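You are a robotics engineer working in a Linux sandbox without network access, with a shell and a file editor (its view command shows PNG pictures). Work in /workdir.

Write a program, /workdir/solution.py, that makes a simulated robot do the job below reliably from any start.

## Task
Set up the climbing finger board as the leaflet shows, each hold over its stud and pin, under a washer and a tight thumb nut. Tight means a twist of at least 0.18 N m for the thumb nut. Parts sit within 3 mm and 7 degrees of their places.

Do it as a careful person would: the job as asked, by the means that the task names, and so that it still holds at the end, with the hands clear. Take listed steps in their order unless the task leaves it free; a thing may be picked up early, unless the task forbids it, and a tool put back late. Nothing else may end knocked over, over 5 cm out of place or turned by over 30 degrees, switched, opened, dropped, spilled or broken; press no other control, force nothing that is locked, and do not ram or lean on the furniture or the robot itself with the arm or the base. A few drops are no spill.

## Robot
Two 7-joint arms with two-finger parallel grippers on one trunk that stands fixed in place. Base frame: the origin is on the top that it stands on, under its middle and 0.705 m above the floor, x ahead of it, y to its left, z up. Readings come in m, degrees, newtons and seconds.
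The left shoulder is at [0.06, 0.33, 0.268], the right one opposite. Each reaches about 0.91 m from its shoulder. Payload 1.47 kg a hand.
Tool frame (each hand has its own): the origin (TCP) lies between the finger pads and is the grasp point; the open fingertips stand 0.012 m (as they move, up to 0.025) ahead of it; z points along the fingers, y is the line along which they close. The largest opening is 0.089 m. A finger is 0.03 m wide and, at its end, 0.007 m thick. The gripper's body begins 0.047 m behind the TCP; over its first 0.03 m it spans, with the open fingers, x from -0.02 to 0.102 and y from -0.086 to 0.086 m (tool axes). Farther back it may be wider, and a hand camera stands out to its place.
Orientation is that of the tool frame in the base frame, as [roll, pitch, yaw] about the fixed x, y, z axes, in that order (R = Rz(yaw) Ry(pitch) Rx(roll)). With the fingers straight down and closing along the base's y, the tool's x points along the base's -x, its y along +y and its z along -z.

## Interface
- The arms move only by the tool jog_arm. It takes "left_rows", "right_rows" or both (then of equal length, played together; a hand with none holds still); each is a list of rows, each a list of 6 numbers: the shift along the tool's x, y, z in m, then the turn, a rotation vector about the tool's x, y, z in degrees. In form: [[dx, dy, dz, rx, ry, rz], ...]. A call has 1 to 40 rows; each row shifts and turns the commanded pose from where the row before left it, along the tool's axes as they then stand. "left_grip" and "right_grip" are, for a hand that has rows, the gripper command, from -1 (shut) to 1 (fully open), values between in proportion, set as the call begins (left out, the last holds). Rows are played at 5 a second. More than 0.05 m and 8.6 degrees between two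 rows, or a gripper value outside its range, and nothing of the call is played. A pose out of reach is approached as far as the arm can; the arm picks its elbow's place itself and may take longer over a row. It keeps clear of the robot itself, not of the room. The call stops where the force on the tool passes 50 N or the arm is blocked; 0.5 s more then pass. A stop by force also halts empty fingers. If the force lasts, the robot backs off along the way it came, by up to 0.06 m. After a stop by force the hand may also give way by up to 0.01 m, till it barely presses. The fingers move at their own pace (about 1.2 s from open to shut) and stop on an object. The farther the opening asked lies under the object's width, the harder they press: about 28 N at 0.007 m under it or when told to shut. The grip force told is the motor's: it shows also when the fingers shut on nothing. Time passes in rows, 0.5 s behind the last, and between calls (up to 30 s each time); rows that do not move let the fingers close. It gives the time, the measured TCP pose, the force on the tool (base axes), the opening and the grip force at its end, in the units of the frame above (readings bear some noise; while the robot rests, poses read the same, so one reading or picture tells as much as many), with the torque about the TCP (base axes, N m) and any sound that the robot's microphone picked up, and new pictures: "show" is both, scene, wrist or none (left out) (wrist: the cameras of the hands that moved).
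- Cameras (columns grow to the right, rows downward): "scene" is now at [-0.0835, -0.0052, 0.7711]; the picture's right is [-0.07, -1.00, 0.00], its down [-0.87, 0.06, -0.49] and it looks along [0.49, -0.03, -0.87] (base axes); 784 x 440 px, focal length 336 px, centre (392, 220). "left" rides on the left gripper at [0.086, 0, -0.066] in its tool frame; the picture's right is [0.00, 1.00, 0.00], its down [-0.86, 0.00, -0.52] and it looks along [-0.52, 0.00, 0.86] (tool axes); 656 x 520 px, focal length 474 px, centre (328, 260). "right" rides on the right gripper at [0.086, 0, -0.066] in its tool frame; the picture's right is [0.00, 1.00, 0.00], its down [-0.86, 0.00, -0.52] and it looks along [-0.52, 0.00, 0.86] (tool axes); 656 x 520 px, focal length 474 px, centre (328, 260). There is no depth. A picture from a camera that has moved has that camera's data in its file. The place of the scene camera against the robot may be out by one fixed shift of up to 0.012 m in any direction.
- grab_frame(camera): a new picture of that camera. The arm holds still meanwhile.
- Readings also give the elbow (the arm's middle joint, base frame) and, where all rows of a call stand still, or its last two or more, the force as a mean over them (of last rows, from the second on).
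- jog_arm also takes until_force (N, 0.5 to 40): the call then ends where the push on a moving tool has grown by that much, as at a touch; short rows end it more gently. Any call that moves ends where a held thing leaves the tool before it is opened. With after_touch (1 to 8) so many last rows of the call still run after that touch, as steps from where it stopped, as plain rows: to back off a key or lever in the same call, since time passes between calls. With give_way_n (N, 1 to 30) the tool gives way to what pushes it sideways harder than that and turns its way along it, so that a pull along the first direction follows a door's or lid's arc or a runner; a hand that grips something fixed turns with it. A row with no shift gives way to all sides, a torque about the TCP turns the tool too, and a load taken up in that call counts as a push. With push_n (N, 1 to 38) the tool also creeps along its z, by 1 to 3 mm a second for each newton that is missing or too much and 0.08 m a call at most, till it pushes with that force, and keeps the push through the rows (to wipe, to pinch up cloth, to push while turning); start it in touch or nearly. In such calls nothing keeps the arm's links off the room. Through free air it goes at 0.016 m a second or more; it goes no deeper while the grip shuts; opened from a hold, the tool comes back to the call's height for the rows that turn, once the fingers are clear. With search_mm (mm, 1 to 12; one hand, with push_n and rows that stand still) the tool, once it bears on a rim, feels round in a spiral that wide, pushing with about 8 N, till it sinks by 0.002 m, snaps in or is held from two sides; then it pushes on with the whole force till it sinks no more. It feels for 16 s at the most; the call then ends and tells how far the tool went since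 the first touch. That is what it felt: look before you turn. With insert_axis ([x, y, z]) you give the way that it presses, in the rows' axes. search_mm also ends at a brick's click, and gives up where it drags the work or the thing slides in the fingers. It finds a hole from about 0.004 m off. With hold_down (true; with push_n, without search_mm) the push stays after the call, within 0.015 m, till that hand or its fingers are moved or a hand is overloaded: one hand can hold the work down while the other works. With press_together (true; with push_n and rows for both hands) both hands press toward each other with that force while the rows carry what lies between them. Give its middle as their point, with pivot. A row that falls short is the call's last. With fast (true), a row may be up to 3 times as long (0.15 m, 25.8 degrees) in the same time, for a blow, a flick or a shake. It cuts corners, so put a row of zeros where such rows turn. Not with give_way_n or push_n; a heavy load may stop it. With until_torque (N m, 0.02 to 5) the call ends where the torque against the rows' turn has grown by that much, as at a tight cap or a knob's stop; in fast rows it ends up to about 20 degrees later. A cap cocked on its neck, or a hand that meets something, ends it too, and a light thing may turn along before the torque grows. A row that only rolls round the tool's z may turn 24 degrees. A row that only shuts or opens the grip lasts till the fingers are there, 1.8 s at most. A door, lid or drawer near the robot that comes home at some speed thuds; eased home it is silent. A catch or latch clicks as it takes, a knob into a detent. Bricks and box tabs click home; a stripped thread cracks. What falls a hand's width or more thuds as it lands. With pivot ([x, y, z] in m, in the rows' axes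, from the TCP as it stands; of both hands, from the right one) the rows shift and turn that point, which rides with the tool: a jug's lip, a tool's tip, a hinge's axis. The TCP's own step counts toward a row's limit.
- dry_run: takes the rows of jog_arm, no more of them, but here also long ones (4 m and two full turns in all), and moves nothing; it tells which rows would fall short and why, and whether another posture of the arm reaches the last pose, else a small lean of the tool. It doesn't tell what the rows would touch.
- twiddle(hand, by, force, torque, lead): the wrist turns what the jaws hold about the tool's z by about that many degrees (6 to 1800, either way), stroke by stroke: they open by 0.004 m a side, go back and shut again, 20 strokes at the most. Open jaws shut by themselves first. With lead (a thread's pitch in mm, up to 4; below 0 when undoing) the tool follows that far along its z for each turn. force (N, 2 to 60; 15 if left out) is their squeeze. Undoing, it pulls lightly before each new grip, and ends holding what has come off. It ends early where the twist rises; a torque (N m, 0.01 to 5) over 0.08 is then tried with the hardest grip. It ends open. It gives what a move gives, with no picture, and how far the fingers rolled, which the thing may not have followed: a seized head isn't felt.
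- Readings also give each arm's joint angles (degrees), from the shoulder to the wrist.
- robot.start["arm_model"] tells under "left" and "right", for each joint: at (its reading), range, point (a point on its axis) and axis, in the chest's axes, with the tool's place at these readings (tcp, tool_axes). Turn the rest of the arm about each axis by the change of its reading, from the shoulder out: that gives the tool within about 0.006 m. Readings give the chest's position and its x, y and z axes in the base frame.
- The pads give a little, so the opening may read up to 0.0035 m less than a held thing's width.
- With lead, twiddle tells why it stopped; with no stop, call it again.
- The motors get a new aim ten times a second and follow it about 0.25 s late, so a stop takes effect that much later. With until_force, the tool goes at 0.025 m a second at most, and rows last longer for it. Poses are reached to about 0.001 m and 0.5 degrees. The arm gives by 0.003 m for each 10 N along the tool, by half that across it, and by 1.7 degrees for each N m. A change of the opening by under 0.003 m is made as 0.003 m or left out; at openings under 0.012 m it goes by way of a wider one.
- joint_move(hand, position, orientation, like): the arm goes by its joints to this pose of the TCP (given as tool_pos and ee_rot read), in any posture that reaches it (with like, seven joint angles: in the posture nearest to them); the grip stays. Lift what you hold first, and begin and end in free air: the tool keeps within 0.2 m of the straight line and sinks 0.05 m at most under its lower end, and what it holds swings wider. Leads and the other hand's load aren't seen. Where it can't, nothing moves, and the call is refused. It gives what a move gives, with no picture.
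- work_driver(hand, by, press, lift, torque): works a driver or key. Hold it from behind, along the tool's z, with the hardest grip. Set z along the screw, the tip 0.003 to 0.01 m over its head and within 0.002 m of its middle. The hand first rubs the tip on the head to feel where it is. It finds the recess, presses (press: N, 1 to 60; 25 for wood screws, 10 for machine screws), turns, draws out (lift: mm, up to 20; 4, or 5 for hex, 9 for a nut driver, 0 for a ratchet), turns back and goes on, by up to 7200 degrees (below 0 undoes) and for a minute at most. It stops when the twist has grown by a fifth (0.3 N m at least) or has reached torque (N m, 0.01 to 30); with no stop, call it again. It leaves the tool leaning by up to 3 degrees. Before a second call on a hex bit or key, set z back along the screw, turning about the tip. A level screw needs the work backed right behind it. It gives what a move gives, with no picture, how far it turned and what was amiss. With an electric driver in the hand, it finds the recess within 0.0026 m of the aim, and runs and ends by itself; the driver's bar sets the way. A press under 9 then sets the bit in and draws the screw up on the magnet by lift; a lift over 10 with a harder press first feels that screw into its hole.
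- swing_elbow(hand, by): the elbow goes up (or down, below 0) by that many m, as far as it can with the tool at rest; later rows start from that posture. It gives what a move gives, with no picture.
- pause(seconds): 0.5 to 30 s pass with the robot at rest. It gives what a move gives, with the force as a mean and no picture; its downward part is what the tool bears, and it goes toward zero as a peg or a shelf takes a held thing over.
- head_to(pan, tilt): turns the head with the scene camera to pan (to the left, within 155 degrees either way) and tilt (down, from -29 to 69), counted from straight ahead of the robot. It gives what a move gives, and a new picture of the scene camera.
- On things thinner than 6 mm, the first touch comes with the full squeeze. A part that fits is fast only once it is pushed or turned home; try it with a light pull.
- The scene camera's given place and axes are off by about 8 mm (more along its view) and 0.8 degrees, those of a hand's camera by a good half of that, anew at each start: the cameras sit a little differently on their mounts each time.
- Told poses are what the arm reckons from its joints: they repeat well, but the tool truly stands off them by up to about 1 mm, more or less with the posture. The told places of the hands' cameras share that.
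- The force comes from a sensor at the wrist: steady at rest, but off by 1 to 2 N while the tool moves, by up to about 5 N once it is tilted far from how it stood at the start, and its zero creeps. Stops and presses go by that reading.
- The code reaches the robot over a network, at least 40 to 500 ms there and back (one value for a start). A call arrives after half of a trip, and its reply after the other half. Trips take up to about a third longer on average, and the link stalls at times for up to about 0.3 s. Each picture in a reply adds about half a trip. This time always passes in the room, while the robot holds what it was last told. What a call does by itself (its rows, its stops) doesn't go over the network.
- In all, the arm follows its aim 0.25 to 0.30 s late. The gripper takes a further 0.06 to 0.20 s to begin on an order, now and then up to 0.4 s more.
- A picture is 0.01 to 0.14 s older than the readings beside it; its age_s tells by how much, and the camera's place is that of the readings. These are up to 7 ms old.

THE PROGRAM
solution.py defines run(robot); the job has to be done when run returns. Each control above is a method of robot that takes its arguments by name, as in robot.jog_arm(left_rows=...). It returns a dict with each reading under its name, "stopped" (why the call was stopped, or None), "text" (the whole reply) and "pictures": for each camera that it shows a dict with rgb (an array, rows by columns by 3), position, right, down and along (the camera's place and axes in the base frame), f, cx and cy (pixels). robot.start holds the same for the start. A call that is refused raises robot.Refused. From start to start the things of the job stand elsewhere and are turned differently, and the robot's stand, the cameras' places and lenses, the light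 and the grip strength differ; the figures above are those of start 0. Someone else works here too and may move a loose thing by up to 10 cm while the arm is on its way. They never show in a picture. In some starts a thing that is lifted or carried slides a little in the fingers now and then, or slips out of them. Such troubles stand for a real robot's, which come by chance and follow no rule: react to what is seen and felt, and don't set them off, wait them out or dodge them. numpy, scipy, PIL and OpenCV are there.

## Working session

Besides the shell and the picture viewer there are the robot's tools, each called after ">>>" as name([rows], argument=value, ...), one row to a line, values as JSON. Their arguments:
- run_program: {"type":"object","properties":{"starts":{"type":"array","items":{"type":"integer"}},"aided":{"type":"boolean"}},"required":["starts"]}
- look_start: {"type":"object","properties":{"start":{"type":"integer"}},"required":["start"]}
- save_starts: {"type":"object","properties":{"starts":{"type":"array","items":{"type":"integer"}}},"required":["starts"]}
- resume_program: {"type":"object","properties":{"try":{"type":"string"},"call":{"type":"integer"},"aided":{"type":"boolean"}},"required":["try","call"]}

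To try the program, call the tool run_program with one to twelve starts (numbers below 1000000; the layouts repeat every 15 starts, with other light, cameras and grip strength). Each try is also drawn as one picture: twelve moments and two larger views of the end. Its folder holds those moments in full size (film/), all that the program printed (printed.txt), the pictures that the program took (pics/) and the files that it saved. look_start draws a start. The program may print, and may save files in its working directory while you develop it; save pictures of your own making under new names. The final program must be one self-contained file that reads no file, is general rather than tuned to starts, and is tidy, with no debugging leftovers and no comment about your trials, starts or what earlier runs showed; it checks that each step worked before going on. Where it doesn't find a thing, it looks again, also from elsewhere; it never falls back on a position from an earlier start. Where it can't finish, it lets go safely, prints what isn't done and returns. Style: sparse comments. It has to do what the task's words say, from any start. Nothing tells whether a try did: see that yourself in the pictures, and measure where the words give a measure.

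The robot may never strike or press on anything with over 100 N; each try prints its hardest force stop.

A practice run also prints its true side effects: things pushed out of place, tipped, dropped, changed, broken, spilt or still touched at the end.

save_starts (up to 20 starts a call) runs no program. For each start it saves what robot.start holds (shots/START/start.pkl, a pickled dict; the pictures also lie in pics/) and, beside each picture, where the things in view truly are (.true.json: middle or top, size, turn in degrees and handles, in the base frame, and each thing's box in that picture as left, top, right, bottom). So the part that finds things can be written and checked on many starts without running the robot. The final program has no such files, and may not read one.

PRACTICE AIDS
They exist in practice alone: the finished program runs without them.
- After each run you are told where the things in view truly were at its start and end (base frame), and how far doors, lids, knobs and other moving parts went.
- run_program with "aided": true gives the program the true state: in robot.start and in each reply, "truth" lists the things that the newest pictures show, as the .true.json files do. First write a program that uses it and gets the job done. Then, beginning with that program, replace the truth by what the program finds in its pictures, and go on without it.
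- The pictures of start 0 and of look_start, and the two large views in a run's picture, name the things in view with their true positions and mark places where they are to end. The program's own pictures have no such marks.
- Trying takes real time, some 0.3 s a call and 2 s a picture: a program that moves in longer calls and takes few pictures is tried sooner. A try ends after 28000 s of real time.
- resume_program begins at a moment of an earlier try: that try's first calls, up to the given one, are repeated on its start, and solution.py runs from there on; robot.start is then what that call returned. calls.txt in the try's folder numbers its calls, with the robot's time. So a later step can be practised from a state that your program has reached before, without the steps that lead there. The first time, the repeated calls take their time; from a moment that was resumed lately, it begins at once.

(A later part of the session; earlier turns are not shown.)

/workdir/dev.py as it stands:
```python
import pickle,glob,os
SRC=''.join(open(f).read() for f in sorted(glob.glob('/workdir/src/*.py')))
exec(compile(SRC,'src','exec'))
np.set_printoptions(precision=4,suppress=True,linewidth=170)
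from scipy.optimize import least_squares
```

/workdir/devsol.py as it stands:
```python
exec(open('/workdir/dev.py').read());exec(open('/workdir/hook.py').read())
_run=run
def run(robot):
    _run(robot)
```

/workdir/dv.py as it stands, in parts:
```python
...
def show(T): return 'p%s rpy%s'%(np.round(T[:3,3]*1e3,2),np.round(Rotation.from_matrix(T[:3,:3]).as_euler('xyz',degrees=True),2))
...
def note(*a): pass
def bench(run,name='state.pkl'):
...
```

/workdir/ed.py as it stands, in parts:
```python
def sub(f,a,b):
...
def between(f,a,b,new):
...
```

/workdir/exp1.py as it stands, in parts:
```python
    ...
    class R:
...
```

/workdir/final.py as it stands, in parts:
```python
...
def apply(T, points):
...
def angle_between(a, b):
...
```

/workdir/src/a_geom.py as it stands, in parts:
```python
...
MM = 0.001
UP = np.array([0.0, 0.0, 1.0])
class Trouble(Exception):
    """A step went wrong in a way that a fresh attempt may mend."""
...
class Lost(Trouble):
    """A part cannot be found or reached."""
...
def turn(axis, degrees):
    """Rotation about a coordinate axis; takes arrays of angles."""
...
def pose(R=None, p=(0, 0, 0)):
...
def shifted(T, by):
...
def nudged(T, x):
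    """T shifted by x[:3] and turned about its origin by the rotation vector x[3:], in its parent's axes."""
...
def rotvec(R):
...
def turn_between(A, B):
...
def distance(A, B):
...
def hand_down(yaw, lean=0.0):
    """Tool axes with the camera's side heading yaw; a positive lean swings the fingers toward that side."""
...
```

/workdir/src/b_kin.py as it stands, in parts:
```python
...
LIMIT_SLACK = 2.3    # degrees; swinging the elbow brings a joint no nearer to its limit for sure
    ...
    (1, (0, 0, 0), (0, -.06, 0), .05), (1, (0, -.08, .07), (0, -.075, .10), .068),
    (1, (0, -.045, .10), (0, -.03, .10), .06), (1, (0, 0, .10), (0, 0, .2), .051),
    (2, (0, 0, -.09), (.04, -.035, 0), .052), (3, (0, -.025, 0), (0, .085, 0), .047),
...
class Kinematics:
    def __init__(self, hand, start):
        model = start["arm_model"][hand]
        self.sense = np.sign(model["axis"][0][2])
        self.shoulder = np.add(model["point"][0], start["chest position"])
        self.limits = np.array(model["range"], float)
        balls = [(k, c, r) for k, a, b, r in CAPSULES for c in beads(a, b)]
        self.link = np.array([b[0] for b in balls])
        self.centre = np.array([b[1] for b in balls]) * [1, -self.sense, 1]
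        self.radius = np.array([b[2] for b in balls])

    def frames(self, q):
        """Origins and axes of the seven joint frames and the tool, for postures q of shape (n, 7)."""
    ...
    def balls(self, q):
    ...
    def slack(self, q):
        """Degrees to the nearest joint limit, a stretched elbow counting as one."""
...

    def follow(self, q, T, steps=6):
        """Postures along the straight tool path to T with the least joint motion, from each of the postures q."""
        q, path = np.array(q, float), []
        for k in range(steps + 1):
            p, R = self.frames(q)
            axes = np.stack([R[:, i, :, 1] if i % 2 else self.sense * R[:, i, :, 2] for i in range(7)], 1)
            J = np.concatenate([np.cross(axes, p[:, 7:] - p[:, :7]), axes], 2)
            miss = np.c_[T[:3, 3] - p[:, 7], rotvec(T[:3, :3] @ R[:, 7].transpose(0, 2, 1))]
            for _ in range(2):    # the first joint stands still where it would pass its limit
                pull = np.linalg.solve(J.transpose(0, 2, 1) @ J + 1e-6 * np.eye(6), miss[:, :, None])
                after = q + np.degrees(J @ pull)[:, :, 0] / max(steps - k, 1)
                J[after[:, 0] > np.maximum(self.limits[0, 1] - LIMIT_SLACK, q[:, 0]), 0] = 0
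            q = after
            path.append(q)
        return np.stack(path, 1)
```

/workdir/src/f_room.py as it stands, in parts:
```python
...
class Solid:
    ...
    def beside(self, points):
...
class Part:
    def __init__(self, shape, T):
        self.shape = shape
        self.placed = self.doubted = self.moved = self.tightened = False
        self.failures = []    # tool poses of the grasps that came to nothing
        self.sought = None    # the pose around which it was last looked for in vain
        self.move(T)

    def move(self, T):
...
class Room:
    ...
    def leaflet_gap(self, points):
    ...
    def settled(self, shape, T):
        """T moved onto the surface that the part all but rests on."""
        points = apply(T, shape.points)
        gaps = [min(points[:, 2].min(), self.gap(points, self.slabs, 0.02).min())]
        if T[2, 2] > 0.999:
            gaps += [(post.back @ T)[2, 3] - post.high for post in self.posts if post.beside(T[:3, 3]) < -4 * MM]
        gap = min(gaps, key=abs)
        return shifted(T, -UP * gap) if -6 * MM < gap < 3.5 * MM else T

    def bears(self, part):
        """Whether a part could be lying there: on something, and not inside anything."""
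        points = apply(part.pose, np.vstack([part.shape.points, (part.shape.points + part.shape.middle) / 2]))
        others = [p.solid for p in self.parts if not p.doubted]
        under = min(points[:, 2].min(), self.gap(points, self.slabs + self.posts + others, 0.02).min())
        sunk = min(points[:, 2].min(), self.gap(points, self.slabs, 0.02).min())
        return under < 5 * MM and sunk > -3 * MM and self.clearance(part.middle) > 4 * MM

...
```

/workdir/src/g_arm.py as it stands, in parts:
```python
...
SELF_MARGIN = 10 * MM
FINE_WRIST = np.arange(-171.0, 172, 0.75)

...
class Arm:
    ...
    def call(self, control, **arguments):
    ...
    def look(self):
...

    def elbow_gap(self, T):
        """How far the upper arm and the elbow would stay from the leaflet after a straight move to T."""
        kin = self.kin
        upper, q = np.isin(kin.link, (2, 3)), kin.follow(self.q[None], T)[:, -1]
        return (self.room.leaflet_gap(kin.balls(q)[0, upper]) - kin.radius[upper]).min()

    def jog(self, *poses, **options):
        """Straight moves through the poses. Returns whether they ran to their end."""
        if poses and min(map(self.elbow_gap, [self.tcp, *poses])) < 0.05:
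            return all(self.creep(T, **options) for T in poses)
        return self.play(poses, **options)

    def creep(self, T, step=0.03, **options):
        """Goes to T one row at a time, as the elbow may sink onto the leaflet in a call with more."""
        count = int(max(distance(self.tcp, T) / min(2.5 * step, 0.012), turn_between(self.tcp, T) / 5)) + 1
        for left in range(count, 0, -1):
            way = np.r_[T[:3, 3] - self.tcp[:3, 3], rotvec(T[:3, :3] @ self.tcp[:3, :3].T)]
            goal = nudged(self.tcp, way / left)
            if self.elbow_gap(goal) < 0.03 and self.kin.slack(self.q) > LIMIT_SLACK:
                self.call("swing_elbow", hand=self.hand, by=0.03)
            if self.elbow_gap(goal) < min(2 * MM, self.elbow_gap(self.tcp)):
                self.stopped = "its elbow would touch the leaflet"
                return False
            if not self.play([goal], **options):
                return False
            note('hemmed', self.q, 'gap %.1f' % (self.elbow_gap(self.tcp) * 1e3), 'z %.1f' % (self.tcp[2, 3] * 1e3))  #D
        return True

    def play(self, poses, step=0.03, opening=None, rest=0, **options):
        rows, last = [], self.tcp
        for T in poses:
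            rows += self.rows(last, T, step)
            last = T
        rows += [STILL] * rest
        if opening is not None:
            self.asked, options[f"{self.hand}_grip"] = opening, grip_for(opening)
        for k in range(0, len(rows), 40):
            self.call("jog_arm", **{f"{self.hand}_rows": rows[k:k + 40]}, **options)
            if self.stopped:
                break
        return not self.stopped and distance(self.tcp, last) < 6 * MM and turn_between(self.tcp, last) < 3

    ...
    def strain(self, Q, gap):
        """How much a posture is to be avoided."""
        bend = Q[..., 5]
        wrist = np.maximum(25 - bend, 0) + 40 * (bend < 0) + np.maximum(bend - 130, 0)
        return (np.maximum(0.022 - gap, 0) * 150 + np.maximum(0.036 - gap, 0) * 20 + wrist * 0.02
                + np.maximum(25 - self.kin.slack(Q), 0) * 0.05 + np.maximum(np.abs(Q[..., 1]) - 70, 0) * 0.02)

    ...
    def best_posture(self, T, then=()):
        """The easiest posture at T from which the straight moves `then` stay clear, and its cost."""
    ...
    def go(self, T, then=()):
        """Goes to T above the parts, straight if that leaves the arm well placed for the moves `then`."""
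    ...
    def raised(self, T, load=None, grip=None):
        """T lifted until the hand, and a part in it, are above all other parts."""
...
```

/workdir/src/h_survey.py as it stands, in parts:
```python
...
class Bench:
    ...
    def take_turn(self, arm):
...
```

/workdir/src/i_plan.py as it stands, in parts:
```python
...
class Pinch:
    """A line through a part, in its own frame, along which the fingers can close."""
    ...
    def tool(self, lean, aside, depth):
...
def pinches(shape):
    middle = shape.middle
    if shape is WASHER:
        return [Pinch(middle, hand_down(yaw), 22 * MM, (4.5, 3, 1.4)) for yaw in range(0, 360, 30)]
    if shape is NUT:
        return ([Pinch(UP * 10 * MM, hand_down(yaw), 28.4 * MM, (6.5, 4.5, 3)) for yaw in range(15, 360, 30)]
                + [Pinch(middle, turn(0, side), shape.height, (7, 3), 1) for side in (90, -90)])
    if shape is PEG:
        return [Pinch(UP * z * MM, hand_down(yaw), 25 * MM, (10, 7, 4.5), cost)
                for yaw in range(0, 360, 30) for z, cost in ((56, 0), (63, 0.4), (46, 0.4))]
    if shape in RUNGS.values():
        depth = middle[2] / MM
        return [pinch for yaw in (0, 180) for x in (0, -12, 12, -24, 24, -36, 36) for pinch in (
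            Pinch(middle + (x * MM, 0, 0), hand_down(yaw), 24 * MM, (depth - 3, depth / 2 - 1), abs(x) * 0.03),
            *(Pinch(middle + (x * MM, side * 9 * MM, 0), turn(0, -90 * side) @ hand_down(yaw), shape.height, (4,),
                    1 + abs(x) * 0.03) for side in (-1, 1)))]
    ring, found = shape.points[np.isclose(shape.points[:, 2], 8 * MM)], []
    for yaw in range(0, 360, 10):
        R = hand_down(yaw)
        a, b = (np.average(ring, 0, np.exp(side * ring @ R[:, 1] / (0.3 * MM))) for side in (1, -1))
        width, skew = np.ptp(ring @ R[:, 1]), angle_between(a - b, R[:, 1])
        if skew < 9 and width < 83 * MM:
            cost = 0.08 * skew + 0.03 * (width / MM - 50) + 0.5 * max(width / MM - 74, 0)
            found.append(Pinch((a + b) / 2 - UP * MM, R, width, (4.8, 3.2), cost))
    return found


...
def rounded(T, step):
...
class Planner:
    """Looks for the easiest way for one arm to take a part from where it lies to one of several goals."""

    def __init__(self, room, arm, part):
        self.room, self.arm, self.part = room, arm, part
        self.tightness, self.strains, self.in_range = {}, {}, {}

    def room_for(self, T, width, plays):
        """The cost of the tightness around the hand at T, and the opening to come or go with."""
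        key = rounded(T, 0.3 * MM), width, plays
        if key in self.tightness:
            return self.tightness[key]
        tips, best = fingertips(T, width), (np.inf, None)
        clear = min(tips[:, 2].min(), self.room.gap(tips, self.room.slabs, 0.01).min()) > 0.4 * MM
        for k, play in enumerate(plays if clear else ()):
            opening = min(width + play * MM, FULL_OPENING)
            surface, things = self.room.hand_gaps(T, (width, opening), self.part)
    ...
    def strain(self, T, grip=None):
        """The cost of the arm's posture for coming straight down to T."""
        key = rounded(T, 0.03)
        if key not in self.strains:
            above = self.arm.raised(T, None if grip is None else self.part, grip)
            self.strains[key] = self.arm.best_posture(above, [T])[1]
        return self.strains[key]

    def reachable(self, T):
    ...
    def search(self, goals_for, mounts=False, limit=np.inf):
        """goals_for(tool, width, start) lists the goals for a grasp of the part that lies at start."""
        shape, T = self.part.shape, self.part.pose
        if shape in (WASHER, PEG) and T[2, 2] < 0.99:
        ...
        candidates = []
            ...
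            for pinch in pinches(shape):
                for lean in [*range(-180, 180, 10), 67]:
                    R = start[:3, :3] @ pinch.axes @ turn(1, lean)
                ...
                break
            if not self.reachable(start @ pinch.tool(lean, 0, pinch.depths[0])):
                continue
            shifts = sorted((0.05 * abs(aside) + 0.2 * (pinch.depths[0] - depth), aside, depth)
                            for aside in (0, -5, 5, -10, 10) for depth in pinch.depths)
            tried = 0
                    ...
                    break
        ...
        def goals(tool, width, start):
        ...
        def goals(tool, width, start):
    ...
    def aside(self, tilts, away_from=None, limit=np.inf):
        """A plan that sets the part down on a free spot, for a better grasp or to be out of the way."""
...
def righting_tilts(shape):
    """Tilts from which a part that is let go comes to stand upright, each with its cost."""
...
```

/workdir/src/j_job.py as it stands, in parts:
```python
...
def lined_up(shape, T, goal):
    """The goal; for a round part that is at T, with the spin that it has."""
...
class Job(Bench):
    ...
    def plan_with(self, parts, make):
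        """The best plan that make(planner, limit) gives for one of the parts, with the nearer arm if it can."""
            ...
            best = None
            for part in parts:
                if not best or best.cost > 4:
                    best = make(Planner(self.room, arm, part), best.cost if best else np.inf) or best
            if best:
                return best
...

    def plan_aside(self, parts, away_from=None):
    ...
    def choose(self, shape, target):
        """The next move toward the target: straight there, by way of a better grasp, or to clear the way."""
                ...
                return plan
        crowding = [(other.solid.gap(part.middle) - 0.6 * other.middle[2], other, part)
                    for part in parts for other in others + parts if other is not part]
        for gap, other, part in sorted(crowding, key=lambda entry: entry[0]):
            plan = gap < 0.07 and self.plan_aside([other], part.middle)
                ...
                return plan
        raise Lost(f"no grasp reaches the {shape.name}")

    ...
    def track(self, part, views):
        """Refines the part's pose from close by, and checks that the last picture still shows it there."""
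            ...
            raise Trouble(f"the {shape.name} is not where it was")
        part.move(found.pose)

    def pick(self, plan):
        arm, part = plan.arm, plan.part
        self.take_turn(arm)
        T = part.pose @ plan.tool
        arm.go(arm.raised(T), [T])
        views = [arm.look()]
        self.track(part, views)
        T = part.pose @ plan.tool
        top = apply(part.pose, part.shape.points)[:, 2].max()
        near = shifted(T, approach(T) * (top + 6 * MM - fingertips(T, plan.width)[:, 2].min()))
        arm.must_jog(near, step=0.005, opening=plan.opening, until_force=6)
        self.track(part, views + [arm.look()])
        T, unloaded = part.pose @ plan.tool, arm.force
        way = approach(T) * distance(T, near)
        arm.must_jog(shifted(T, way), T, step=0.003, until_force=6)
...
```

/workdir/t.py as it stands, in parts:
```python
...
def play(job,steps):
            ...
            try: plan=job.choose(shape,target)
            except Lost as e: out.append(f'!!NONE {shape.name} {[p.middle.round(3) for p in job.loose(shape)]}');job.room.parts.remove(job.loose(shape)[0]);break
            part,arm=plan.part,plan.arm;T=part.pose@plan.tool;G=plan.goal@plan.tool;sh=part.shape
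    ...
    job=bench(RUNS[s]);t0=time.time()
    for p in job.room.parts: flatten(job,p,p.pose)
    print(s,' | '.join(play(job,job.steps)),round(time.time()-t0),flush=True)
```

```bash
cd /workdir; head -52 runs/025_start65/printed.txt | cut -c1-150
```

```text
start        [ 170.9  -56.9 -164.8   76.   -25.6   -0.9    8.6] g36.5 p[870.2 269.6 118.0] r[180.0 -50.2 -10.8]  
-12          [ 171.4  -58.3 -165.5   75.5  -25.7   -2.     8.8] g34.1 p[870.0 268.7 105.3] r[180.0 -50.2 -10.8]  
-12          [ 171.9  -59.7 -166.2   74.9  -25.7   -2.9    9. ] g31.7 p[870.2 269.3 93.9] r[180.0 -50.2 -10.8]  
-12          [ 172.2  -61.2 -166.7   74.2  -25.7   -3.8    9. ] g29.4 p[870.2 269.6 81.7] r[180.0 -50.2 -10.8]  
-12          [ 172.7  -62.7 -167.4   73.5  -25.6   -4.7    9.2] g25.8 p[869.9 269.1 69.7] r[180.0 -50.2 -10.8]  
-8           [ 172.9  -63.7 -167.8   72.9  -25.6   -5.3    9.2] g23.5 p[869.9 269.1 61.3] r[180.0 -50.2 -10.8]  
8            [ 172.8  -62.6 -167.5   73.6  -25.6   -4.8    9.2] g25.9 p[869.7 269.1 69.3] r[180.0 -50.1 -10.8]  
-8           [ 173.   -63.7 -167.8   72.9  -25.6   -5.3    9.2] g23.5 p[870.0 269.1 62.1] r[180.0 -50.2 -10.8]  
8            [ 172.7  -62.7 -167.5   73.4  -25.6   -4.7    9.2] g25.8 p[870.1 269.2 69.6] r[180.0 -50.2 -10.8]  
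-8           [ 172.9  -63.7 -167.7   72.8  -25.5   -5.2    9.1] g23.4 p[870.5 269.0 62.2] r[180.0 -50.2 -10.8]  
8            [ 172.7  -62.7 -167.4   73.5  -25.6   -4.7    9.1] g25.8 p[870.0 269.2 69.1] r[180.0 -50.2 -10.8]  
-8           [ 172.9  -63.7 -167.7   72.8  -25.5   -5.2    9.1] g23.4 p[870.5 269.0 62.3] r[180.0 -50.2 -10.8]  
24           [ 172.1  -60.8 -166.6   74.3  -25.7   -3.5    9. ] g30.0 p[870.5 269.6 85.5] r[180.0 -50.2 -10.8]  
-24          [ 173.   -63.7 -167.9   72.9  -25.5   -5.4    9.2] g23.5 p[870.1 268.5 61.7] r[180.0 -50.2 -10.8]  
24           [ 172.2  -60.7 -166.7   74.5  -25.6   -3.6    9.1] g30.1 p[869.8 269.3 85.5] r[180.0 -50.2 -10.8]  
-24          [ 173.   -63.8 -167.9   72.9  -25.5   -5.4    9.2] g23.2 p[870.2 268.8 61.3] r[180.0 -50.2 -10.8]  
12           [ 172.6  -62.2 -167.3   73.8  -25.6   -4.5    9.1] g27.0 p[870.0 269.1 73.3] r[180.0 -50.2 -10.8]  
0 (0.5, 0, 0) [ 173.8  -61.8 -169.    73.9  -25.1   -4.5   10.1] g26.7 p[870.1 268.9 74.3] r[-179.2 -50.0 -10.9]  
0 (-0.5, 0, 0) [ 172.6  -62.1 -167.2   73.8  -25.6   -4.4    9.1] g27.2 p[870.0 268.9 74.1] r[180.0 -50.2 -10.7]  
0 (-0.5, 0, 0) [ 171.9  -62.3 -166.2   73.7  -26.    -4.2    8.4] g27.4 p[870.1 268.8 74.2] r[180.0 -50.2 -11.3]  
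0 (0.5, 0, 0) [ 172.6  -62.1 -167.2   73.8  -25.6   -4.4    9.1] g27.2 p[870.1 269.4 73.9] r[180.0 -50.2 -10.7]  
0 (1, 0, 0)  [ 174.3  -61.8 -169.6   73.8  -24.9   -4.5   10.4] g26.3 p[870.0 268.5 73.5] r[-179.0 -49.9 -10.9]  
0 (-1, 0, 0) [ 172.7  -62.2 -167.4   73.7  -25.5   -4.5    9.2] g26.9 p[870.1 269.0 73.6] r[180.0 -50.2 -10.7]  
0 (0, 0, 1)  [ 172.3  -62.2 -166.8   73.5  -26.1   -4.     8.3] g27.2 p[870.2 269.2 73.8] r[-178.9 -50.0 -12.3]  
0 (0, 0, -1) [ 172.5  -62.2 -167.1   73.6  -25.8   -4.3    8.9] g27.0 p[870.2 269.1 73.7] r[-179.7 -50.1 -11.2]  
swing 0.002  [ 172.5  -62.2 -167.1   73.6  -25.8   -4.3    8.9] g27.0 p[870.2 269.2 73.8] r[-179.7 -50.1 -11.2]  
swing 0.005  [ 172.5  -62.2 -167.1   73.6  -25.8   -4.3    8.9] g27.0 p[870.2 269.2 73.7] r[-179.7 -50.1 -11.2]  
swing 0.03   [ 172.5  -62.2 -167.1   73.6  -25.8   -4.3    8.9] g27.0 p[870.2 269.2 73.7] r[-179.7 -50.1 -11.2]  
-10          [ 172.8  -63.5 -167.6   73.   -25.7   -5.     8.9] g24.1 p[870.1 269.2 63.3] r[-179.7 -50.1 -11.2]  
10           [ 172.5  -62.1 -167.1   73.7  -25.7   -4.3    8.9] g27.3 p[870.1 269.6 73.9] r[-179.7 -50.1 -11.2]  
50           [ 170.7  -56.4 -164.4   76.2  -25.9   -0.2    8.6] g37.3 p[869.4 269.1 121.4] r[-179.8 -49.8 -11.1]  
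second       [ 169.6  -57.2 -145.3   62.   -18.4   49.8  -32.7] g37.3 p[796.2 171.1 126.1] r[-179.9 -22.1 -48.4]  
swing 0.03   [ 172.2  -55.9 -150.4   62.   -12.7   49.4  -35.2] g36.7 p[795.9 171.1 125.6] r[179.9 -22.0 -48.3]  
swing 0.001  [ 172.2  -55.9 -150.4   62.   -12.7   49.3  -35.1] g36.7 p[795.9 170.8 125.5] r[179.9 -22.0 -48.3]  
swing 0.001  [ 172.2  -55.9 -150.4   62.   -12.7   49.3  -35.2] g36.7 p[795.9 170.8 125.5] r[179.9 -22.0 -48.3]  
-0.5         [ 172.2  -55.9 -150.4   62.   -12.7   49.3  -35.1] g36.7 p[795.9 170.8 125.5] r[179.9 -22.0 -48.3]  
swing 0.03   [ 172.2  -55.9 -150.4   62.   -12.7   49.3  -35.2] g36.7 p[795.9 170.8 125.5] r[179.9 -22.0 -48.3]  
swing 0.001  [ 172.2  -55.9 -150.4   62.   -12.7   49.3  -35.1] g36.7 p[795.9 170.8 125.5] r[179.9 -22.0 -48.3]  
swing 0.001  [ 172.2  -55.9 -150.4   62.   -12.7   49.3  -35.2] g36.7 p[795.9 170.8 125.5] r[179.9 -22.0 -48.3]  
-6           [ 172.1  -56.4 -150.3   62.3  -13.    48.7  -35.1] g36.1 p[795.7 170.6 119.1] r[179.9 -22.0 -48.3]  
6            [ 170.4  -57.  -146.8   61.8  -16.7   49.7  -33.4] g36.8 p[795.8 170.7 124.3] r[179.9 -21.9 -48.3]  
swing 0.03   [ 172.6  -55.8 -151.1   61.9  -11.9   49.3  -35.5] g36.5 p[795.9 170.7 125.4] r[179.9 -22.0 -48.3]  
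swing 0.001  [ 172.6  -55.8 -151.1   61.9  -11.9   49.3  -35.5] g36.5 p[795.9 170.7 125.2] r[179.9 -22.0 -48.3]  
swing 0.001  [ 172.6  -55.8 -151.1   61.9  -11.9   49.3  -35.5] g36.5 p[795.9 170.7 125.2] r[179.9 -22.0 -48.3]  
-0.5         [ 172.6  -55.9 -151.1   61.9  -12.    49.2  -35.5] g36.4 p[796.0 170.7 124.0] r[179.9 -22.0 -48.3]  
swing 0.03   [ 172.6  -55.9 -151.1   61.9  -12.    49.2  -35.5] g36.4 p[796.0 170.7 124.2] r[179.9 -22.0 -48.3]  
swing 0.001  [ 172.6  -55.9 -151.1   61.9  -12.    49.2  -35.5] g36.4 p[796.0 170.7 124.2] r[179.9 -22.0 -48.3]  
swing 0.001  [ 172.6  -55.9 -151.1   61.9  -12.    49.2  -35.5] g36.4 p[796.0 170.7 124.2] r[179.9 -22.0 -48.3]  
-6           [ 172.5  -56.3 -151.    62.3  -12.3   48.5  -35.5] g35.9 p[796.3 171.0 118.2] r[179.9 -22.0 -48.3]  
6            [ 170.8  -56.8 -147.7   61.9  -15.7   49.6  -33.8] g36.7 p[795.8 170.7 124.1] r[179.9 -21.9 -48.3]  
swing 0.03   [ 175.2  -54.7 -156.    62.3   -6.6   48.7  -38. ] g36.0 p[795.8 170.7 124.0] r[179.9 -22.0 -48.3]  
swing 0.001  [ 175.2  -54.7 -156.    62.3   -6.6   48.7  -37.9] g36.0 p[795.7 170.7 124.1] r[179.9 -22.0 -48.3]  
```

```bash
cd /workdir; cp devsol.py solution.py; cat > e30.py <<'EOF'
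from ed import *
# kinematics
sub('b_kin.py',"(1, (0, 0, .10), (0, 0, .2), .051)","(1, (0, 0, .10), (0, 0, .2), .056)")
sub('b_kin.py',"""        self.radius = np.array([b[2] for b in balls])
""","""        self.radius = np.array([b[2] for b in balls])
        self.around_elbow = np.isin(self.link, (2, 3)) | (self.link == 1) & (self.centre[:, 2] > 0.11)
""")
sub('b_kin.py','''    def follow(self, q, T, steps=6):''','''    def jacobian(self, p, R):
        axes = np.stack([R[:, i, :, 1] if i % 2 else self.sense * R[:, i, :, 2] for i in range(7)], 1)
        return np.concatenate([np.cross(axes, p[:, 7:] - p[:, :7]), axes], 2)

    def follow(self, q, T, steps=6):''')
sub('b_kin.py','''            axes = np.stack([R[:, i, :, 1] if i % 2 else self.sense * R[:, i, :, 2] for i in range(7)], 1)
            J = np.concatenate([np.cross(axes, p[:, 7:] - p[:, :7]), axes], 2)
''','''            J = self.jacobian(p, R)
''')
# arm
sub('g_arm.py',"FINE_WRIST =","WANDER = 6    # degrees by which the arm may change its posture of its own accord in one row\nFINE_WRIST =")
between('g_arm.py',"    def elbow_gap(self, T):","    def play(self",'''    def elbow_gap(self, T):
        """How far the upper arm and the elbow would at worst stay from the leaflet after one row to T."""
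        kin = self.kin
        q = kin.follow(self.q[None], T)[:, -1]
        wander = np.linalg.svd(kin.jacobian(*kin.frames(q))[0])[0][:, -1] * WANDER
        gaps = self.room.leaflet_gap(kin.balls(q + [wander, -wander])) - kin.radius
        return gaps[:, kin.around_elbow].min()

    def jog(self, *poses, **options):
        """Straight moves through the poses. Returns whether they ran to their end."""
        if poses and min(map(self.elbow_gap, [self.tcp, *poses])) < 0.04:
            return all(self.creep(T, **options) for T in poses)
        return self.play(poses, **options)

    def creep(self, T, step=0.03, **options):
        """Goes to T one row at a time, as the elbow may sink onto the leaflet in a call with more."""
        turning = turn_between(self.tcp, T)
        count = int(max(distance(self.tcp, T) / min(4 * step, 0.012), turning / 3)) + 1
        for left in range(count, 0, -1):
            way = np.r_[T[:3, 3] - self.tcp[:3, 3], rotvec(T[:3, :3] @ self.tcp[:3, :3].T) * (turning > 1)]
            goal = nudged(self.tcp, way / left)
            if not self.clear_elbow(goal):
                self.stopped = "its elbow would touch the leaflet"
                return False
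            if not self.play([goal], **options):
                return False
            note('hemmed', self.q, 'gap %.1f real %.1f' % (self.elbow_gap(self.tcp) * 1e3, (self.room.leaflet_gap(self.kin.balls(self.q[None])) - self.kin.radius)[:, self.kin.around_elbow].min() * 1e3), 'z %.1f' % (self.tcp[2, 3] * 1e3))  #D
        return True

    def clear_elbow(self, goal):
        """Raises the elbow if need be, and returns whether a row to the goal is then safe."""
        for _ in range(8):
            if self.elbow_gap(goal) < 0.022 and self.kin.slack(self.q) > LIMIT_SLACK:
                self.call("swing_elbow", hand=self.hand, by=0.03)
            here = self.elbow_gap(self.tcp)
            if self.elbow_gap(goal) >= min(2 * MM, here):
                return True
            if here < 2 * MM:
                break
            self.play([shifted(self.tcp, UP * 0.5 * MM)])    # the elbow swings in steps; try from another posture
            note('shaken', self.q)  #D
        return False

''')
sub('g_arm.py','''        return (np.maximum(0.022 - gap, 0) * 150 + np.maximum(0.036 - gap, 0) * 20 + wrist * 0.02
                + np.maximum(25 - self.kin.slack(Q), 0) * 0.05 + np.maximum(np.abs(Q[..., 1]) - 70, 0) * 0.02)''',
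'''        tight = sum(np.maximum(below - gap, 0) * rate for below, rate in ((0.036, 20), (0.022, 150), (0.012, 400)))
        return (tight + wrist * 0.02 + np.maximum(25 - self.kin.slack(Q), 0) * 0.05
                + np.maximum(np.abs(Q[..., 1]) - 70, 0) * 0.02)''')
# room
sub('f_room.py',"self.placed = self.doubted = self.moved = self.tightened = False","self.placed = self.doubted = self.moved = self.studied = self.tightened = False")
between('f_room.py',"        gaps = [min(points[:, 2].min(), self.gap(points, self.slabs, 0.02).min())]","    def bears(",'''        gap, leeway = min(points[:, 2].min(), self.gap(points, self.slabs, 0.02).min()), 6 * MM
        for post in self.posts if T[2, 2] > 0.999 and shape is not PEG else ():
            if post.walls.min() > 6 * MM and post.beside(T[:3, 3]) < 0:
                gap, leeway = (post.back @ T)[2, 3] - post.high, 12 * MM
        return shifted(T, -UP * gap) if -leeway < gap < 3.5 * MM else T

''')
# planner
sub('i_plan.py','''        return ([Pinch(UP * 10 * MM, hand_down(yaw), 28.4 * MM, (6.5, 4.5, 3)) for yaw in range(15, 360, 30)]
                + [Pinch(middle, turn(0, side), shape.height, (7, 3), 1) for side in (90, -90)])''',
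'''        return ([Pinch(UP * 10 * MM, hand_down(yaw + off_flat), 28.4 * MM, (6.5, 4.5, 3, 1), 0.15 * abs(off_flat))
                 for off_flat in (0, -10, 10) for yaw in range(15, 360, 30)]
                + [Pinch(middle, turn(0, side), shape.height, (7, 3), 1) for side in (90, -90)])''')
sub('i_plan.py','''    """Looks for the easiest way for one arm to take a part from where it lies to one of several goals."""

    def __init__(self, room, arm, part):
        self.room, self.arm, self.part = room, arm, part
''','''    """Looks for the easiest way for one arm to take a part from where it lies to one of several goals.

    At a stretch it searches more finely, and takes the part with the very tips of the fingers.
    """

    def __init__(self, room, arm, part, stretch=False):
        self.room, self.arm, self.part, self.stretch = room, arm, part, stretch
''')
sub('i_plan.py',"        key = rounded(T, 0.03)\n","        key = rounded(T, 0.003 if self.stretch and grip is None else 0.03)\n")
sub('i_plan.py',"for lean in [*range(-180, 180, 10), 67]:","for lean in [*range(-180, 180, 5 if self.stretch else 10), 67]:")
sub('i_plan.py','''            if not self.reachable(start @ pinch.tool(lean, 0, pinch.depths[0])):
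                continue
''','''            depths = pinch.depths[-1:] if self.stretch else pinch.depths
            if not self.reachable(start @ pinch.tool(lean, 0, depths[0])):
                continue
''')
sub('i_plan.py',"for aside in (0, -5, 5, -10, 10) for depth in pinch.depths)","for aside in (0, -5, 5, -10, 10) for depth in depths)")
# job
sub('j_job.py','''            for part in parts:
                if not best or best.cost > 4:
                    best = make(Planner(self.room, arm, part), best.cost if best else np.inf) or best
''','''            for stretch, good_enough in ((False, 4), (True, 7.5)):
                for part in parts:
                    if not best or best.cost > good_enough:
                        best = make(Planner(self.room, arm, part, stretch), best.cost if best else np.inf) or best
''')
sub('j_job.py','''        crowding = [(other.solid.gap(part.middle) - 0.6 * other.middle[2], other, part)
                    for part in parts for other in others + parts if other is not part]
''','''        crowding = [(other.solid.gap(part.middle) - 0.6 * other.middle[2], other, part)
                    for part in parts for other in others + parts if other is not part and part.studied]
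''')
sub('j_job.py','''        raise Lost(f"no grasp reaches the {shape.name}")''','''        for part in parts:
            part.doubted = part.studied = True
        raise Trouble(f"no grasp reaches the {shape.name}")''')
sub('j_job.py','''        part.move(found.pose)

    def pick(self, plan):
        arm, part = plan.arm, plan.part
        self.take_turn(arm)
        T = part.pose @ plan.tool
        arm.go(arm.raised(T), [T])
        views = [arm.look()]
        self.track(part, views)
        T = part.pose @ plan.tool
''','''        part.move(lined_up(shape, part.pose, found.pose) if shape in (WASHER, PEG) else found.pose)

    def pick(self, plan):
        arm, part = plan.arm, plan.part
        self.take_turn(arm)
        planned, middle = part.pose @ plan.tool, part.middle
        arm.go(arm.raised(planned), [planned])
        hemmed_in, views = arm.elbow_gap(planned) < 0.02, []

        def aim():
            """Close to the leaflet the tool is only shifted, as a slight turn can throw the elbow about."""
            views.append(arm.look())
            self.track(part, views)
            return shifted(planned, part.middle - middle) if hemmed_in else part.pose @ plan.tool

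        T = aim()
''')
sub('j_job.py','''        self.track(part, views + [arm.look()])
        T, unloaded = part.pose @ plan.tool, arm.force
''','''        T, unloaded = aim(), arm.force
''')
EOF
cat ed.py; python e30.py; cat src/a_geom.py | sed -n 1,121p | grep -n "def " ; cat > u6.py <<'EOF'
from t import *
for run,st in (('024_start65','state13.pkl'),('024_start65','state.pkl'),('024_start64','state13.pkl'),('024_start41','state13.pkl'),('024_start31','state9.pkl')):
    j=bench(run,st);k=int(st[5:-4] or 13)
    for p in j.room.parts:
        if not p.placed: p.move(j.room.settled(p.shape,p.pose));p.doubted=False
    t0=time.time()
    try: plan=j.choose(*j.steps[k])
    except Trouble as e: print(run,e);continue
    arm=plan.arm;T=plan.part.pose@plan.tool;q,c=arm.best_posture(arm.raised(T),[T]);qe=arm.kin.follow(q[None],T)[:,-1];arm.q=q;arm.tcp=arm.kin.tool(q)
    print(run,plan.part.shape.name,plan.mounts,'cost %.1f'%plan.cost,show(T),qe.round(1),'gap %.1f worst %.1f'%(arm.gaps(qe,True)[0]*1e3,arm.elbow_gap(T)*1e3),'%.0fs'%(time.time()-t0))
EOF
python u6.py
```

```text
def sub(f,a,b):
    f='src/'+f+'.py';s=open(f).read();assert s.count(a)==1,(f,a,s.count(a));open(f,'w').write(s.replace(a,b))
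def between(f,a,b,new):
    f='src/'+f+'.py';s=open(f).read();assert s.count(a)==1,(f,a,s.count(a));i=s.index(a);j=s.index(b,i) if b else len(s);open(f,'w').write(s[:i]+new+s[j:])
29:def turn(axis, degrees):
41:def pose(R=None, p=(0, 0, 0)):
49:def flat_pose(x, y, z, yaw=0.0):
53:def inv(T):
57:def apply(T, points):
61:def shifted(T, by):
65:def nudged(T, x):
70:def rotvec(R):
74:def unit(v):
78:def angle_between(a, b):
82:def turn_between(A, B):
86:def distance(A, B):
90:def heading(v):
94:def wrapped(degrees):
98:def swing(a, b):
104:def hand_down(yaw, lean=0.0):
109:def circle(radius, count, centre=(0, 0, 0)):
114:def rigid_fit(model, seen):
024_start65 thumb nut True cost 10.5 p[870.17 268.84  29.39] rpy[180.   -50.   -10.79] [[ 172.3  -69.  -168.2   67.9  -38.1   -5.8   20.4]] gap -3.2 worst -3.2 2s
024_start65 thumb nut True cost 10.3 p[870.4  268.83  29.39] rpy[-180.   -50.   -10.2] [[ 172.4  -69.2 -168.9   67.   -42.9   -5.4   25.9]] gap -3.4 worst -3.4 2s
024_start64 thumb nut False cost 14.8 p[798.31 152.32  34.4 ] rpy[-150.41   -5.39  -50.51] [[ 173.3  -72.2 -128.5   60.5  -85.6   61.8    5.2]] gap 6.4 worst 8.3 3s
024_start41 thumb nut True cost 4.6 p[823.64 196.44  30.81] rpy[180.    30.   144.44] [[ 173.6  -63.  -158.    67.7   -5.6   26.   148.5]] gap 21.3 worst 21.3 2s
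024_start31 peg False cost 2.0 p[761.47 287.83  79.11] rpy[180.   -10.     1.87] [[ 156.8  -57.4 -136.2   71.3  -44.5   57.2   26.7]] gap 37.0 worst 37.0 2sTraceback (most recent call last):
  File "/workdir/e30.py", line 3, in <module>
    sub('b_kin.py',"(1, (0, 0, .10), (0, 0, .2), .051)","(1, (0, 0, .10), (0, 0, .2), .056)")
    ~~~^^^^^^^^^^^^^^^^^^^^^^^^^^^^^^^^^^^^^^^^^^^^^^^^^^^^^^^^^^^^^^^^^^^^^^^^^^^^^^^^^^^^^^
  File "/workdir/ed.py", line 2, in sub
    f='src/'+f+'.py';s=open(f).read();assert s.count(a)==1,(f,a,s.count(a));open(f,'w').write(s.replace(a,b))
                       ~~~~^^^
FileNotFoundError: [Errno 2] No such file or directory: 'src/b_kin.py.py'
```

```bash
cd /workdir; sed -i -E "s/^(sub|between)\('([a-z0-9_]+)\.py'/\1('\2'/" e30.py; python e30.py && python u6.py
```

```text
024_start65 thumb nut True cost 8.5 p[866.36 269.57  31.41] rpy[180.   -40.   -10.79] [[ 172.6  -66.4 -164.3   66.7  -22.6    9.4    4.2]] gap 6.9 worst 2.1 13s
024_start65 thumb nut True cost 8.2 p[864.78 269.84  30.33] rpy[-180.   -45.   -10.2] [[ 172.6  -66.3 -166.6   70.   -28.4    0.6   11.2]] gap 9.1 worst 5.8 13s
024_start64 thumb nut False cost 14.4 p[798.31 152.32  34.4 ] rpy[-150.41   -5.39  -50.51] [[ 173.3  -72.2 -128.5   60.5  -85.6   61.8    5.2]] gap 1.4 worst -2.0 14s
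024_start41 thumb nut True cost 4.9 p[819.31 199.54  30.04] rpy[180.    30.   144.44] [[ 172.3  -62.2 -156.9   69.8   -7.1   25.1  149.2]] gap 22.4 worst 15.8 4s
024_start31 no grasp reaches the washer
```

```bash
cd /workdir; cat > u7.py <<'EOF'
from t import *
np.set_printoptions(precision=1,suppress=True,linewidth=200)
j=bench('024_start64','state13.pkl');arm=j.arms[1]
n=[p for p in j.room.parts if p.shape is NUT and not p.placed][0];print(show(n.pose),n.pose[:3,2],apply(inv(j.room.trays[1][1]),n.middle)*1e3,apply(n.pose,NUT.points)[:,2].min()*1e3)
T2=pose(Rotation.from_euler('xyz',(93.9,74.0,46.1),degrees=True).as_matrix(),(.7929,.1735,.0146))
for T in (n.pose,T2):
    n.move(T);pl=Planner(j.room,arm,n);print('axis',T[:3,2])
    for pinch in pinches(NUT)[:12]+pinches(NUT)[-2:]:
        for lean in range(-180,180,10):
            R=T[:3,:3]@pinch.axes@turn(1,lean)
            if angle_between(R[:,2],-UP)<69 and abs(R[2,1])<.5 and pl.reachable(T@pinch.tool(lean,0,3)):
                o=[(pl.room_for(T@pinch.tool(lean,a,d),pinch.width,(14,9,5))[0],a,d) for a in (0,-5,5,-10,10) for d in pinch.depths];b=min(o)
                X=T@pinch.tool(lean,*b[1:])
                print(lean,show(X),'room %.1f'%b[0],'strain %.1f'%pl.strain(X))
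EOF
python u7.py 2>&1 | grep -v "strain inf" | head -70
```

```text
p[795.1 173.2  13.7] rpy[69.5 74.5 19.7] [ 0.6 -0.8  0.1] [   8.8 -193.3   14.6] 0.0
axis [ 0.6 -0.8  0.1]
90 p[797.4 151.8  36.1] rpy[-150.4   -5.4  -50.5] room 0.4 strain 8.5
100 p[794.1 154.8  36.9] rpy[-149.6  -14.1  -55.6] room 0.8 strain 2.1
110 p[791. 158.  37.] rpy[-147.8  -22.6  -61.1] room 1.1 strain 1.8
120 p[788.3 161.5  36.5] rpy[-145.   -30.9  -67.2] room inf strain 2.1
130 p[785.9 165.1  35.2] rpy[-140.8  -38.9  -74.6] room inf strain 3.6
140 p[784.  168.8  33.4] rpy[-134.6  -46.4  -83.7] room inf strain 4.4
-130 p[786.2 184.   24.2] rpy[-179.4   45.4  129.9] room inf strain 2.2
-120 p[787.5 182.4  28.2] rpy[-179.5   35.4  129.7] room inf strain 2.0
-110 p[802.3 164.6  35.4] rpy[-179.6   25.4  129.6] room 0.0 strain 3.3
-130 p[781.8 180.1  22.7] rpy[140.8  38.9 105.4] room inf strain 4.0
-120 p[781.6 177.3  26.2] rpy[145.   30.9 112.8] room inf strain 2.8
110 p[800.8 166.5  40.4] rpy[179.6 -25.4 -50.4] room 0.0 strain 2.5
120 p[798.  169.9  39.8] rpy[179.5 -35.4 -50.3] room 0.0 strain 2.1
130 p[795.2 173.2  38.4] rpy[179.4 -45.4 -50.1] room 0.0 strain 2.1
140 p[792.7 176.3  36.4] rpy[179.3 -55.4 -50. ] room inf strain 5.1
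100 p[798.6 168.7  38.5] rpy[174.1 -24.5  42. ] room 0.0 strain 5.9
110 p[795.4 166.   38.1] rpy[173.5 -34.4  43.2] room 0.0 strain 4.6
120 p[792.4 163.4  37. ] rpy[172.5 -44.3  44.8] room 0.0 strain 4.7
130 p[789.5 160.8  35.2] rpy[170.8 -54.2  47. ] room 0.0 strain 7.7
60 p[782.2 153.3  23.1] rpy[-172.5   44.3 -135.2] room inf strain 6.6
70 p[792.4 163.2  35.3] rpy[-173.5   34.4 -136.8] room 0.0 strain 4.0
80 p[791.9 162.6  34.4] rpy[-174.1   24.5 -138.1] room 0.0 strain 5.1
axis [ 0.7 -0.7 -0. ]
-140 p[785.9 186.7  21.5] rpy[-139.9   41.1  161.9] room inf strain 4.8
-140 p[783.  184.1  22.5] rpy[178.5  48.9 131.2] room inf strain 4.3
-130 p[784.2 182.8  26.6] rpy[178.8  38.9 131.6] room inf strain 1.7
-120 p[785.8 180.9  30.4] rpy[178.9  28.9 131.8] room inf strain 1.6
-110 p[800.5 164.5  40.1] rpy[179.   18.9 132. ] room 0.0 strain 6.2
140 p[800.2 182.   34.7] rpy[139.9 -41.1 -18.1] room inf strain 4.1
110 p[800.5 164.5  40.1] rpy[-179.   -18.9  -48. ] room 0.0 strain 6.4
120 p[797.5 167.8  40. ] rpy[-178.9  -28.9  -48.2] room 0.0 strain 2.1
130 p[794.5 171.1  39.2] rpy[-178.8  -38.9  -48.5] room 0.0 strain 3.0
140 p[794.5 171.2  33.9] rpy[-178.5  -48.9  -48.8] room 0.3 strain 2.4
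```

```bash
cd /workdir; cat > e31.py <<'EOF'
from ed import *
between('j_job',"    def plan_aside(self, parts, away_from=None):","    def choose(",'''    def plan_aside(self, parts, away_from=None):
        """A plan that sets one of the parts down upright or, as a step toward that, on its side."""
        def make(planner, limit):
            on_side = (25 if planner.part.moved else 5, 90)
            return planner.aside(righting_tilts(planner.part.shape) + [on_side], away_from, limit)

        return self.plan_with(parts, make)

''')
EOF
python e31.py; python u6.py; grep -n "Lost" t.py; sed -i 's/except Lost as e/except Trouble as e/; s/    for p in job.room.parts: flatten(job,p,p.pose)/    for p in job.room.parts: flatten(job,p,p.pose);p.studied=True/' t.py; (python t.py 0 1 2 3 4 5 6 7 > v/t_a.txt 2>&1 &  python t.py 8 9 10 11 12 13 14 > v/t_b.txt 2>&1; wait); cat v/t_a.txt v/t_b.txt
```

```text
024_start65 thumb nut True cost 8.5 p[866.36 269.57  31.41] rpy[180.   -40.   -10.79] [[ 172.6  -66.4 -164.3   66.7  -22.6    9.4    4.2]] gap 6.9 worst 2.1 13s
024_start65 thumb nut True cost 8.2 p[864.78 269.84  30.33] rpy[-180.   -45.   -10.2] [[ 172.6  -66.3 -166.6   70.   -28.4    0.6   11.2]] gap 9.1 worst 5.8 13s
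024_start64 thumb nut False cost 11.0 p[796.51 171.58  31.12] rpy[179.55 -25.39 -50.36] [[ 173.2  -62.5 -154.9   66.2   -5.3   36.5  -44.6]] gap 21.7 worst 14.3 11s
024_start41 thumb nut True cost 4.9 p[819.31 199.54  30.04] rpy[180.    30.   144.44] [[ 172.3  -62.2 -156.9   69.8   -7.1   25.1  149.2]] gap 22.4 worst 15.8 4s
024_start31 no grasp reaches the washer
22:            except Lost as e: out.append(f'!!NONE {shape.name} {[p.middle.round(3) for p in job.loose(shape)]}');job.room.parts.remove(job.loose(shape)[0]);break
0 darR 2.3 | palR 4.7 5s | redR 1.4 | bluR 7.0 s20/20 2s | yelR 4.8 s10/10 4s | greR 1.8 | wL 2.0 | wL 2.3 | wL 3.2 s10/10 | wL 3.8 s20/20 | nL 1.8 s6/20 screw0.5 | nL 0.7 screw0.6 | nL 0.9 screw0.5 | nL 8.0 s35/65 3s screw0.6 | pL 0.7 | pL 0.5 | pL 6.5 s51/40 27
1 darR 1.4 | palR 5.9 7s | redR 1.4 | bluR 4.3 | yelR 3.9 s10/10 7s | greR 0.9 | wL 2.0 | wL 2.2 | wL 3.2 s10/10 | wL 4.0 s20/20 2s | nL 0.5 screw0.6 | nL 0.8 screw0.5 | nL 1.0 screw0.6 | nL 0.9 screw0.5 | pL 0.7 | pL 1.5 s10/10 | pL 3.0 s60/30 28
2 darR 1.5 | palR 3.1 s10/10 | redR 1.5 | bluR 4.3 | yelR 4.2 s20/20 6s | greR 0.5 | wL 1.9 | wL 2.2 | wL 3.1 s10/10 | wL 3.8 s30/30 | nL 0.6 screw0.6 | nL 1.2 screw0.5 | nL 4.1 s19/30 screw0.6 | nL 11.7 s26/67 15s screw0.5 | pL 0.7 | pL 0.5 | pL 0.4 36
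3 darR 1.4 | palR 5.8 8s | redR 1.3 | bluR 2.2 | yelR 4.0 s10/10 5s | greR 1.5 s13/0 | wL 1.9 | wL 2.3 | wL 3.2 s10/10 | wL 4.3 s20/20 2s | nL 1.0 screw0.6 | nL 0.7 screw0.5 | nL 1.0 screw0.6 | nL 2.9 s14/0 screw0.5 | pL 0.6 | pL 0.7 | pL 1.3 s20/20 26
4 darR 1.4 | palR 1.9 | redR 1.4 | bluR 4.2 w5 | yelR 3.9 s10/10 6s | greR 1.1 | wL 1.9 | wL 2.2 | wL 3.1 s10/10 | wL 4.0 s20/20 | nL 0.6 screw0.5 | nL 1.3 screw0.6 | nL 4.8 s27/40 3s screw0.5 | ASIDE[25. -7.  2.] nL 11.0 s27/20 10s | nR 3.4 s23/67 screw1.0 | pL 0.7 | pL 0.5 | pL 0.4 31
5 darR 1.4 | palR 2.2 s10/10 | redR 1.1 | bluR 4.3 s20/20 | yelR 4.0 s20/20 9s | greR 1.5 | wL 2.0 | wL 2.2 | wL 3.1 s10/10 | wL 3.9 s20/20 | nL 1.4 screw0.6 | nL 0.7 screw0.5 | nL 3.4 s16/30 screw0.6 | nL 8.1 s45/45 15s screw0.5 | pL 0.7 | pL 0.5 | pL 0.4 37
6 darR 2.3 | palR 6.7 17s | redR 0.9 | bluR 1.2 | yelR 3.7 s20/20 4s | greR 1.0 s12/0 | wL 2.1 | wL 2.2 | wL 3.1 s10/10 | wL 4.9 s20/20 3s | nL 0.6 screw0.5 | nL 0.7 screw0.6 | nL 1.0 screw0.5 | nL 5.8 s17/67 screw0.6 | pL 0.7 | pL 0.7 | pL 1.6 s10/10 37
7 darR 3.8 s30/30 | palR 2.0 | redR 1.1 | bluR 2.3 | yelR 3.8 s10/10 9s | greR 0.8 | wL 1.9 | wL 2.2 | wL 3.1 s10/10 | wL 3.8 s20/20 | nL 0.5 screw0.5 | nL 2.2 s15/0 screw0.6 | nL 2.9 s2/50 screw0.5 | nL 8.0 s26/67 3s screw0.5 | pL 0.7 | pL 0.5 | pL 3.9 s39/50 2s 27
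8 darR 1.4 | palR 3.3 s10/10 | redR 1.5 | bluR 3.3 | yelR 4.1 s20/20 7s | greR 0.6 | wL 2.0 | wL 2.1 | wL 3.1 s10/10 | wL 3.9 s20/20 | nL 0.6 screw0.6 | nL 0.9 screw0.5 | nL 0.8 screw0.6 | nL 3.6 s15/30 screw0.5 | pL 0.8 | pL 2.3 s15/50 | pL 3.5 s39/50 22
9 darR 3.0 | palR 6.9 10s | redR 1.5 | bluR 2.3 | yelR 4.2 s20/20 8s | greR 1.3 | wL 2.0 | wL 2.2 | wL 3.1 s10/10 | wL 3.8 s20/20 | nL 0.7 screw0.7 | nL 0.8 screw0.5 | nL 1.0 screw0.6 | nL 3.9 s17/67 screw0.5 | pL 0.7 | pL 2.1 s12/40 | pL 1.0 30
10 darR 1.9 | palR 4.3 s30/30 2s | redR 1.6 | bluR 4.9 s9/0 !!NOWAY0 | yelR 5.4 7s w4 | greR 0.9 | wL 2.2 | wL 2.7 s10/10 | wL 3.5 s10/10 | wL 3.9 s30/30 | nL 0.7 screw0.5 | nL 0.7 screw0.6 | nL 0.8 screw0.5 | nL 1.0 screw0.5 | pL 0.7 | pL 0.5 | pL 0.9 s10/10 27
11 darR 2.1 | palR 2.7 | redR 1.3 | bluR 2.5 w4 | yelR 4.1 s20/20 6s | greR 1.2 | wL 2.2 | wL 2.1 | wL 3.1 s10/10 | wL 3.9 s20/20 | nL 0.8 screw0.5 | nL 0.7 screw0.5 | nL 0.9 screw0.5 | nL 4.8 s30/30 3s screw0.5 | pL 0.8 | pL 0.5 | pL 0.3 23
12 darR 2.8 | palR 3.6 3s | redR 1.4 | bluR 2.3 s15/0 | yelR 3.8 s10/10 6s | greR 1.0 | wL 1.9 | wL 2.1 | wL 2.8 s10/10 | wL 4.0 s20/20 | nL 0.7 screw0.5 | nL 0.8 screw0.6 | nL 0.9 screw0.5 | nL 3.8 s16/30 screw0.6 | pL 0.7 | pL 0.5 | pL 0.9 s10/10 22
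13 darR 1.4 | palR 7.2 s10/10 9s | redR 1.4 | bluR 1.7 | greR 1.4 | wL 1.9 | wL 2.2 | wL 3.2 s10/10 | wL 4.1 s20/20 | nL 2.1 s7/20 screw0.5 | nL 0.7 screw0.6 | nL 1.3 screw0.5 | nL 1.4 screw0.5 | pL 0.8 | pL 4.3 s39/50 23
14 darR 3.3 s10/10 | palR 6.5 17s w5 | redR 1.5 | bluR 2.4 | yelR 4.2 s20/20 9s | greR 0.7 | wL 1.9 | wL 2.2 | wL 3.1 s10/10 | wL 4.3 s20/20 3s | nL 0.6 screw0.6 | nL 0.9 screw0.5 | nL 2.3 s6/10 screw0.6 | nL 1.0 screw0.5 | pL 0.8 | pL 1.6 s20/20 | pL 2.5 s20/20 43
```

```bash
cd /workdir; rm -rf src_bak7; cp -r src src_bak7; cp devsol.py solution.py
```

```text
(no output)
```

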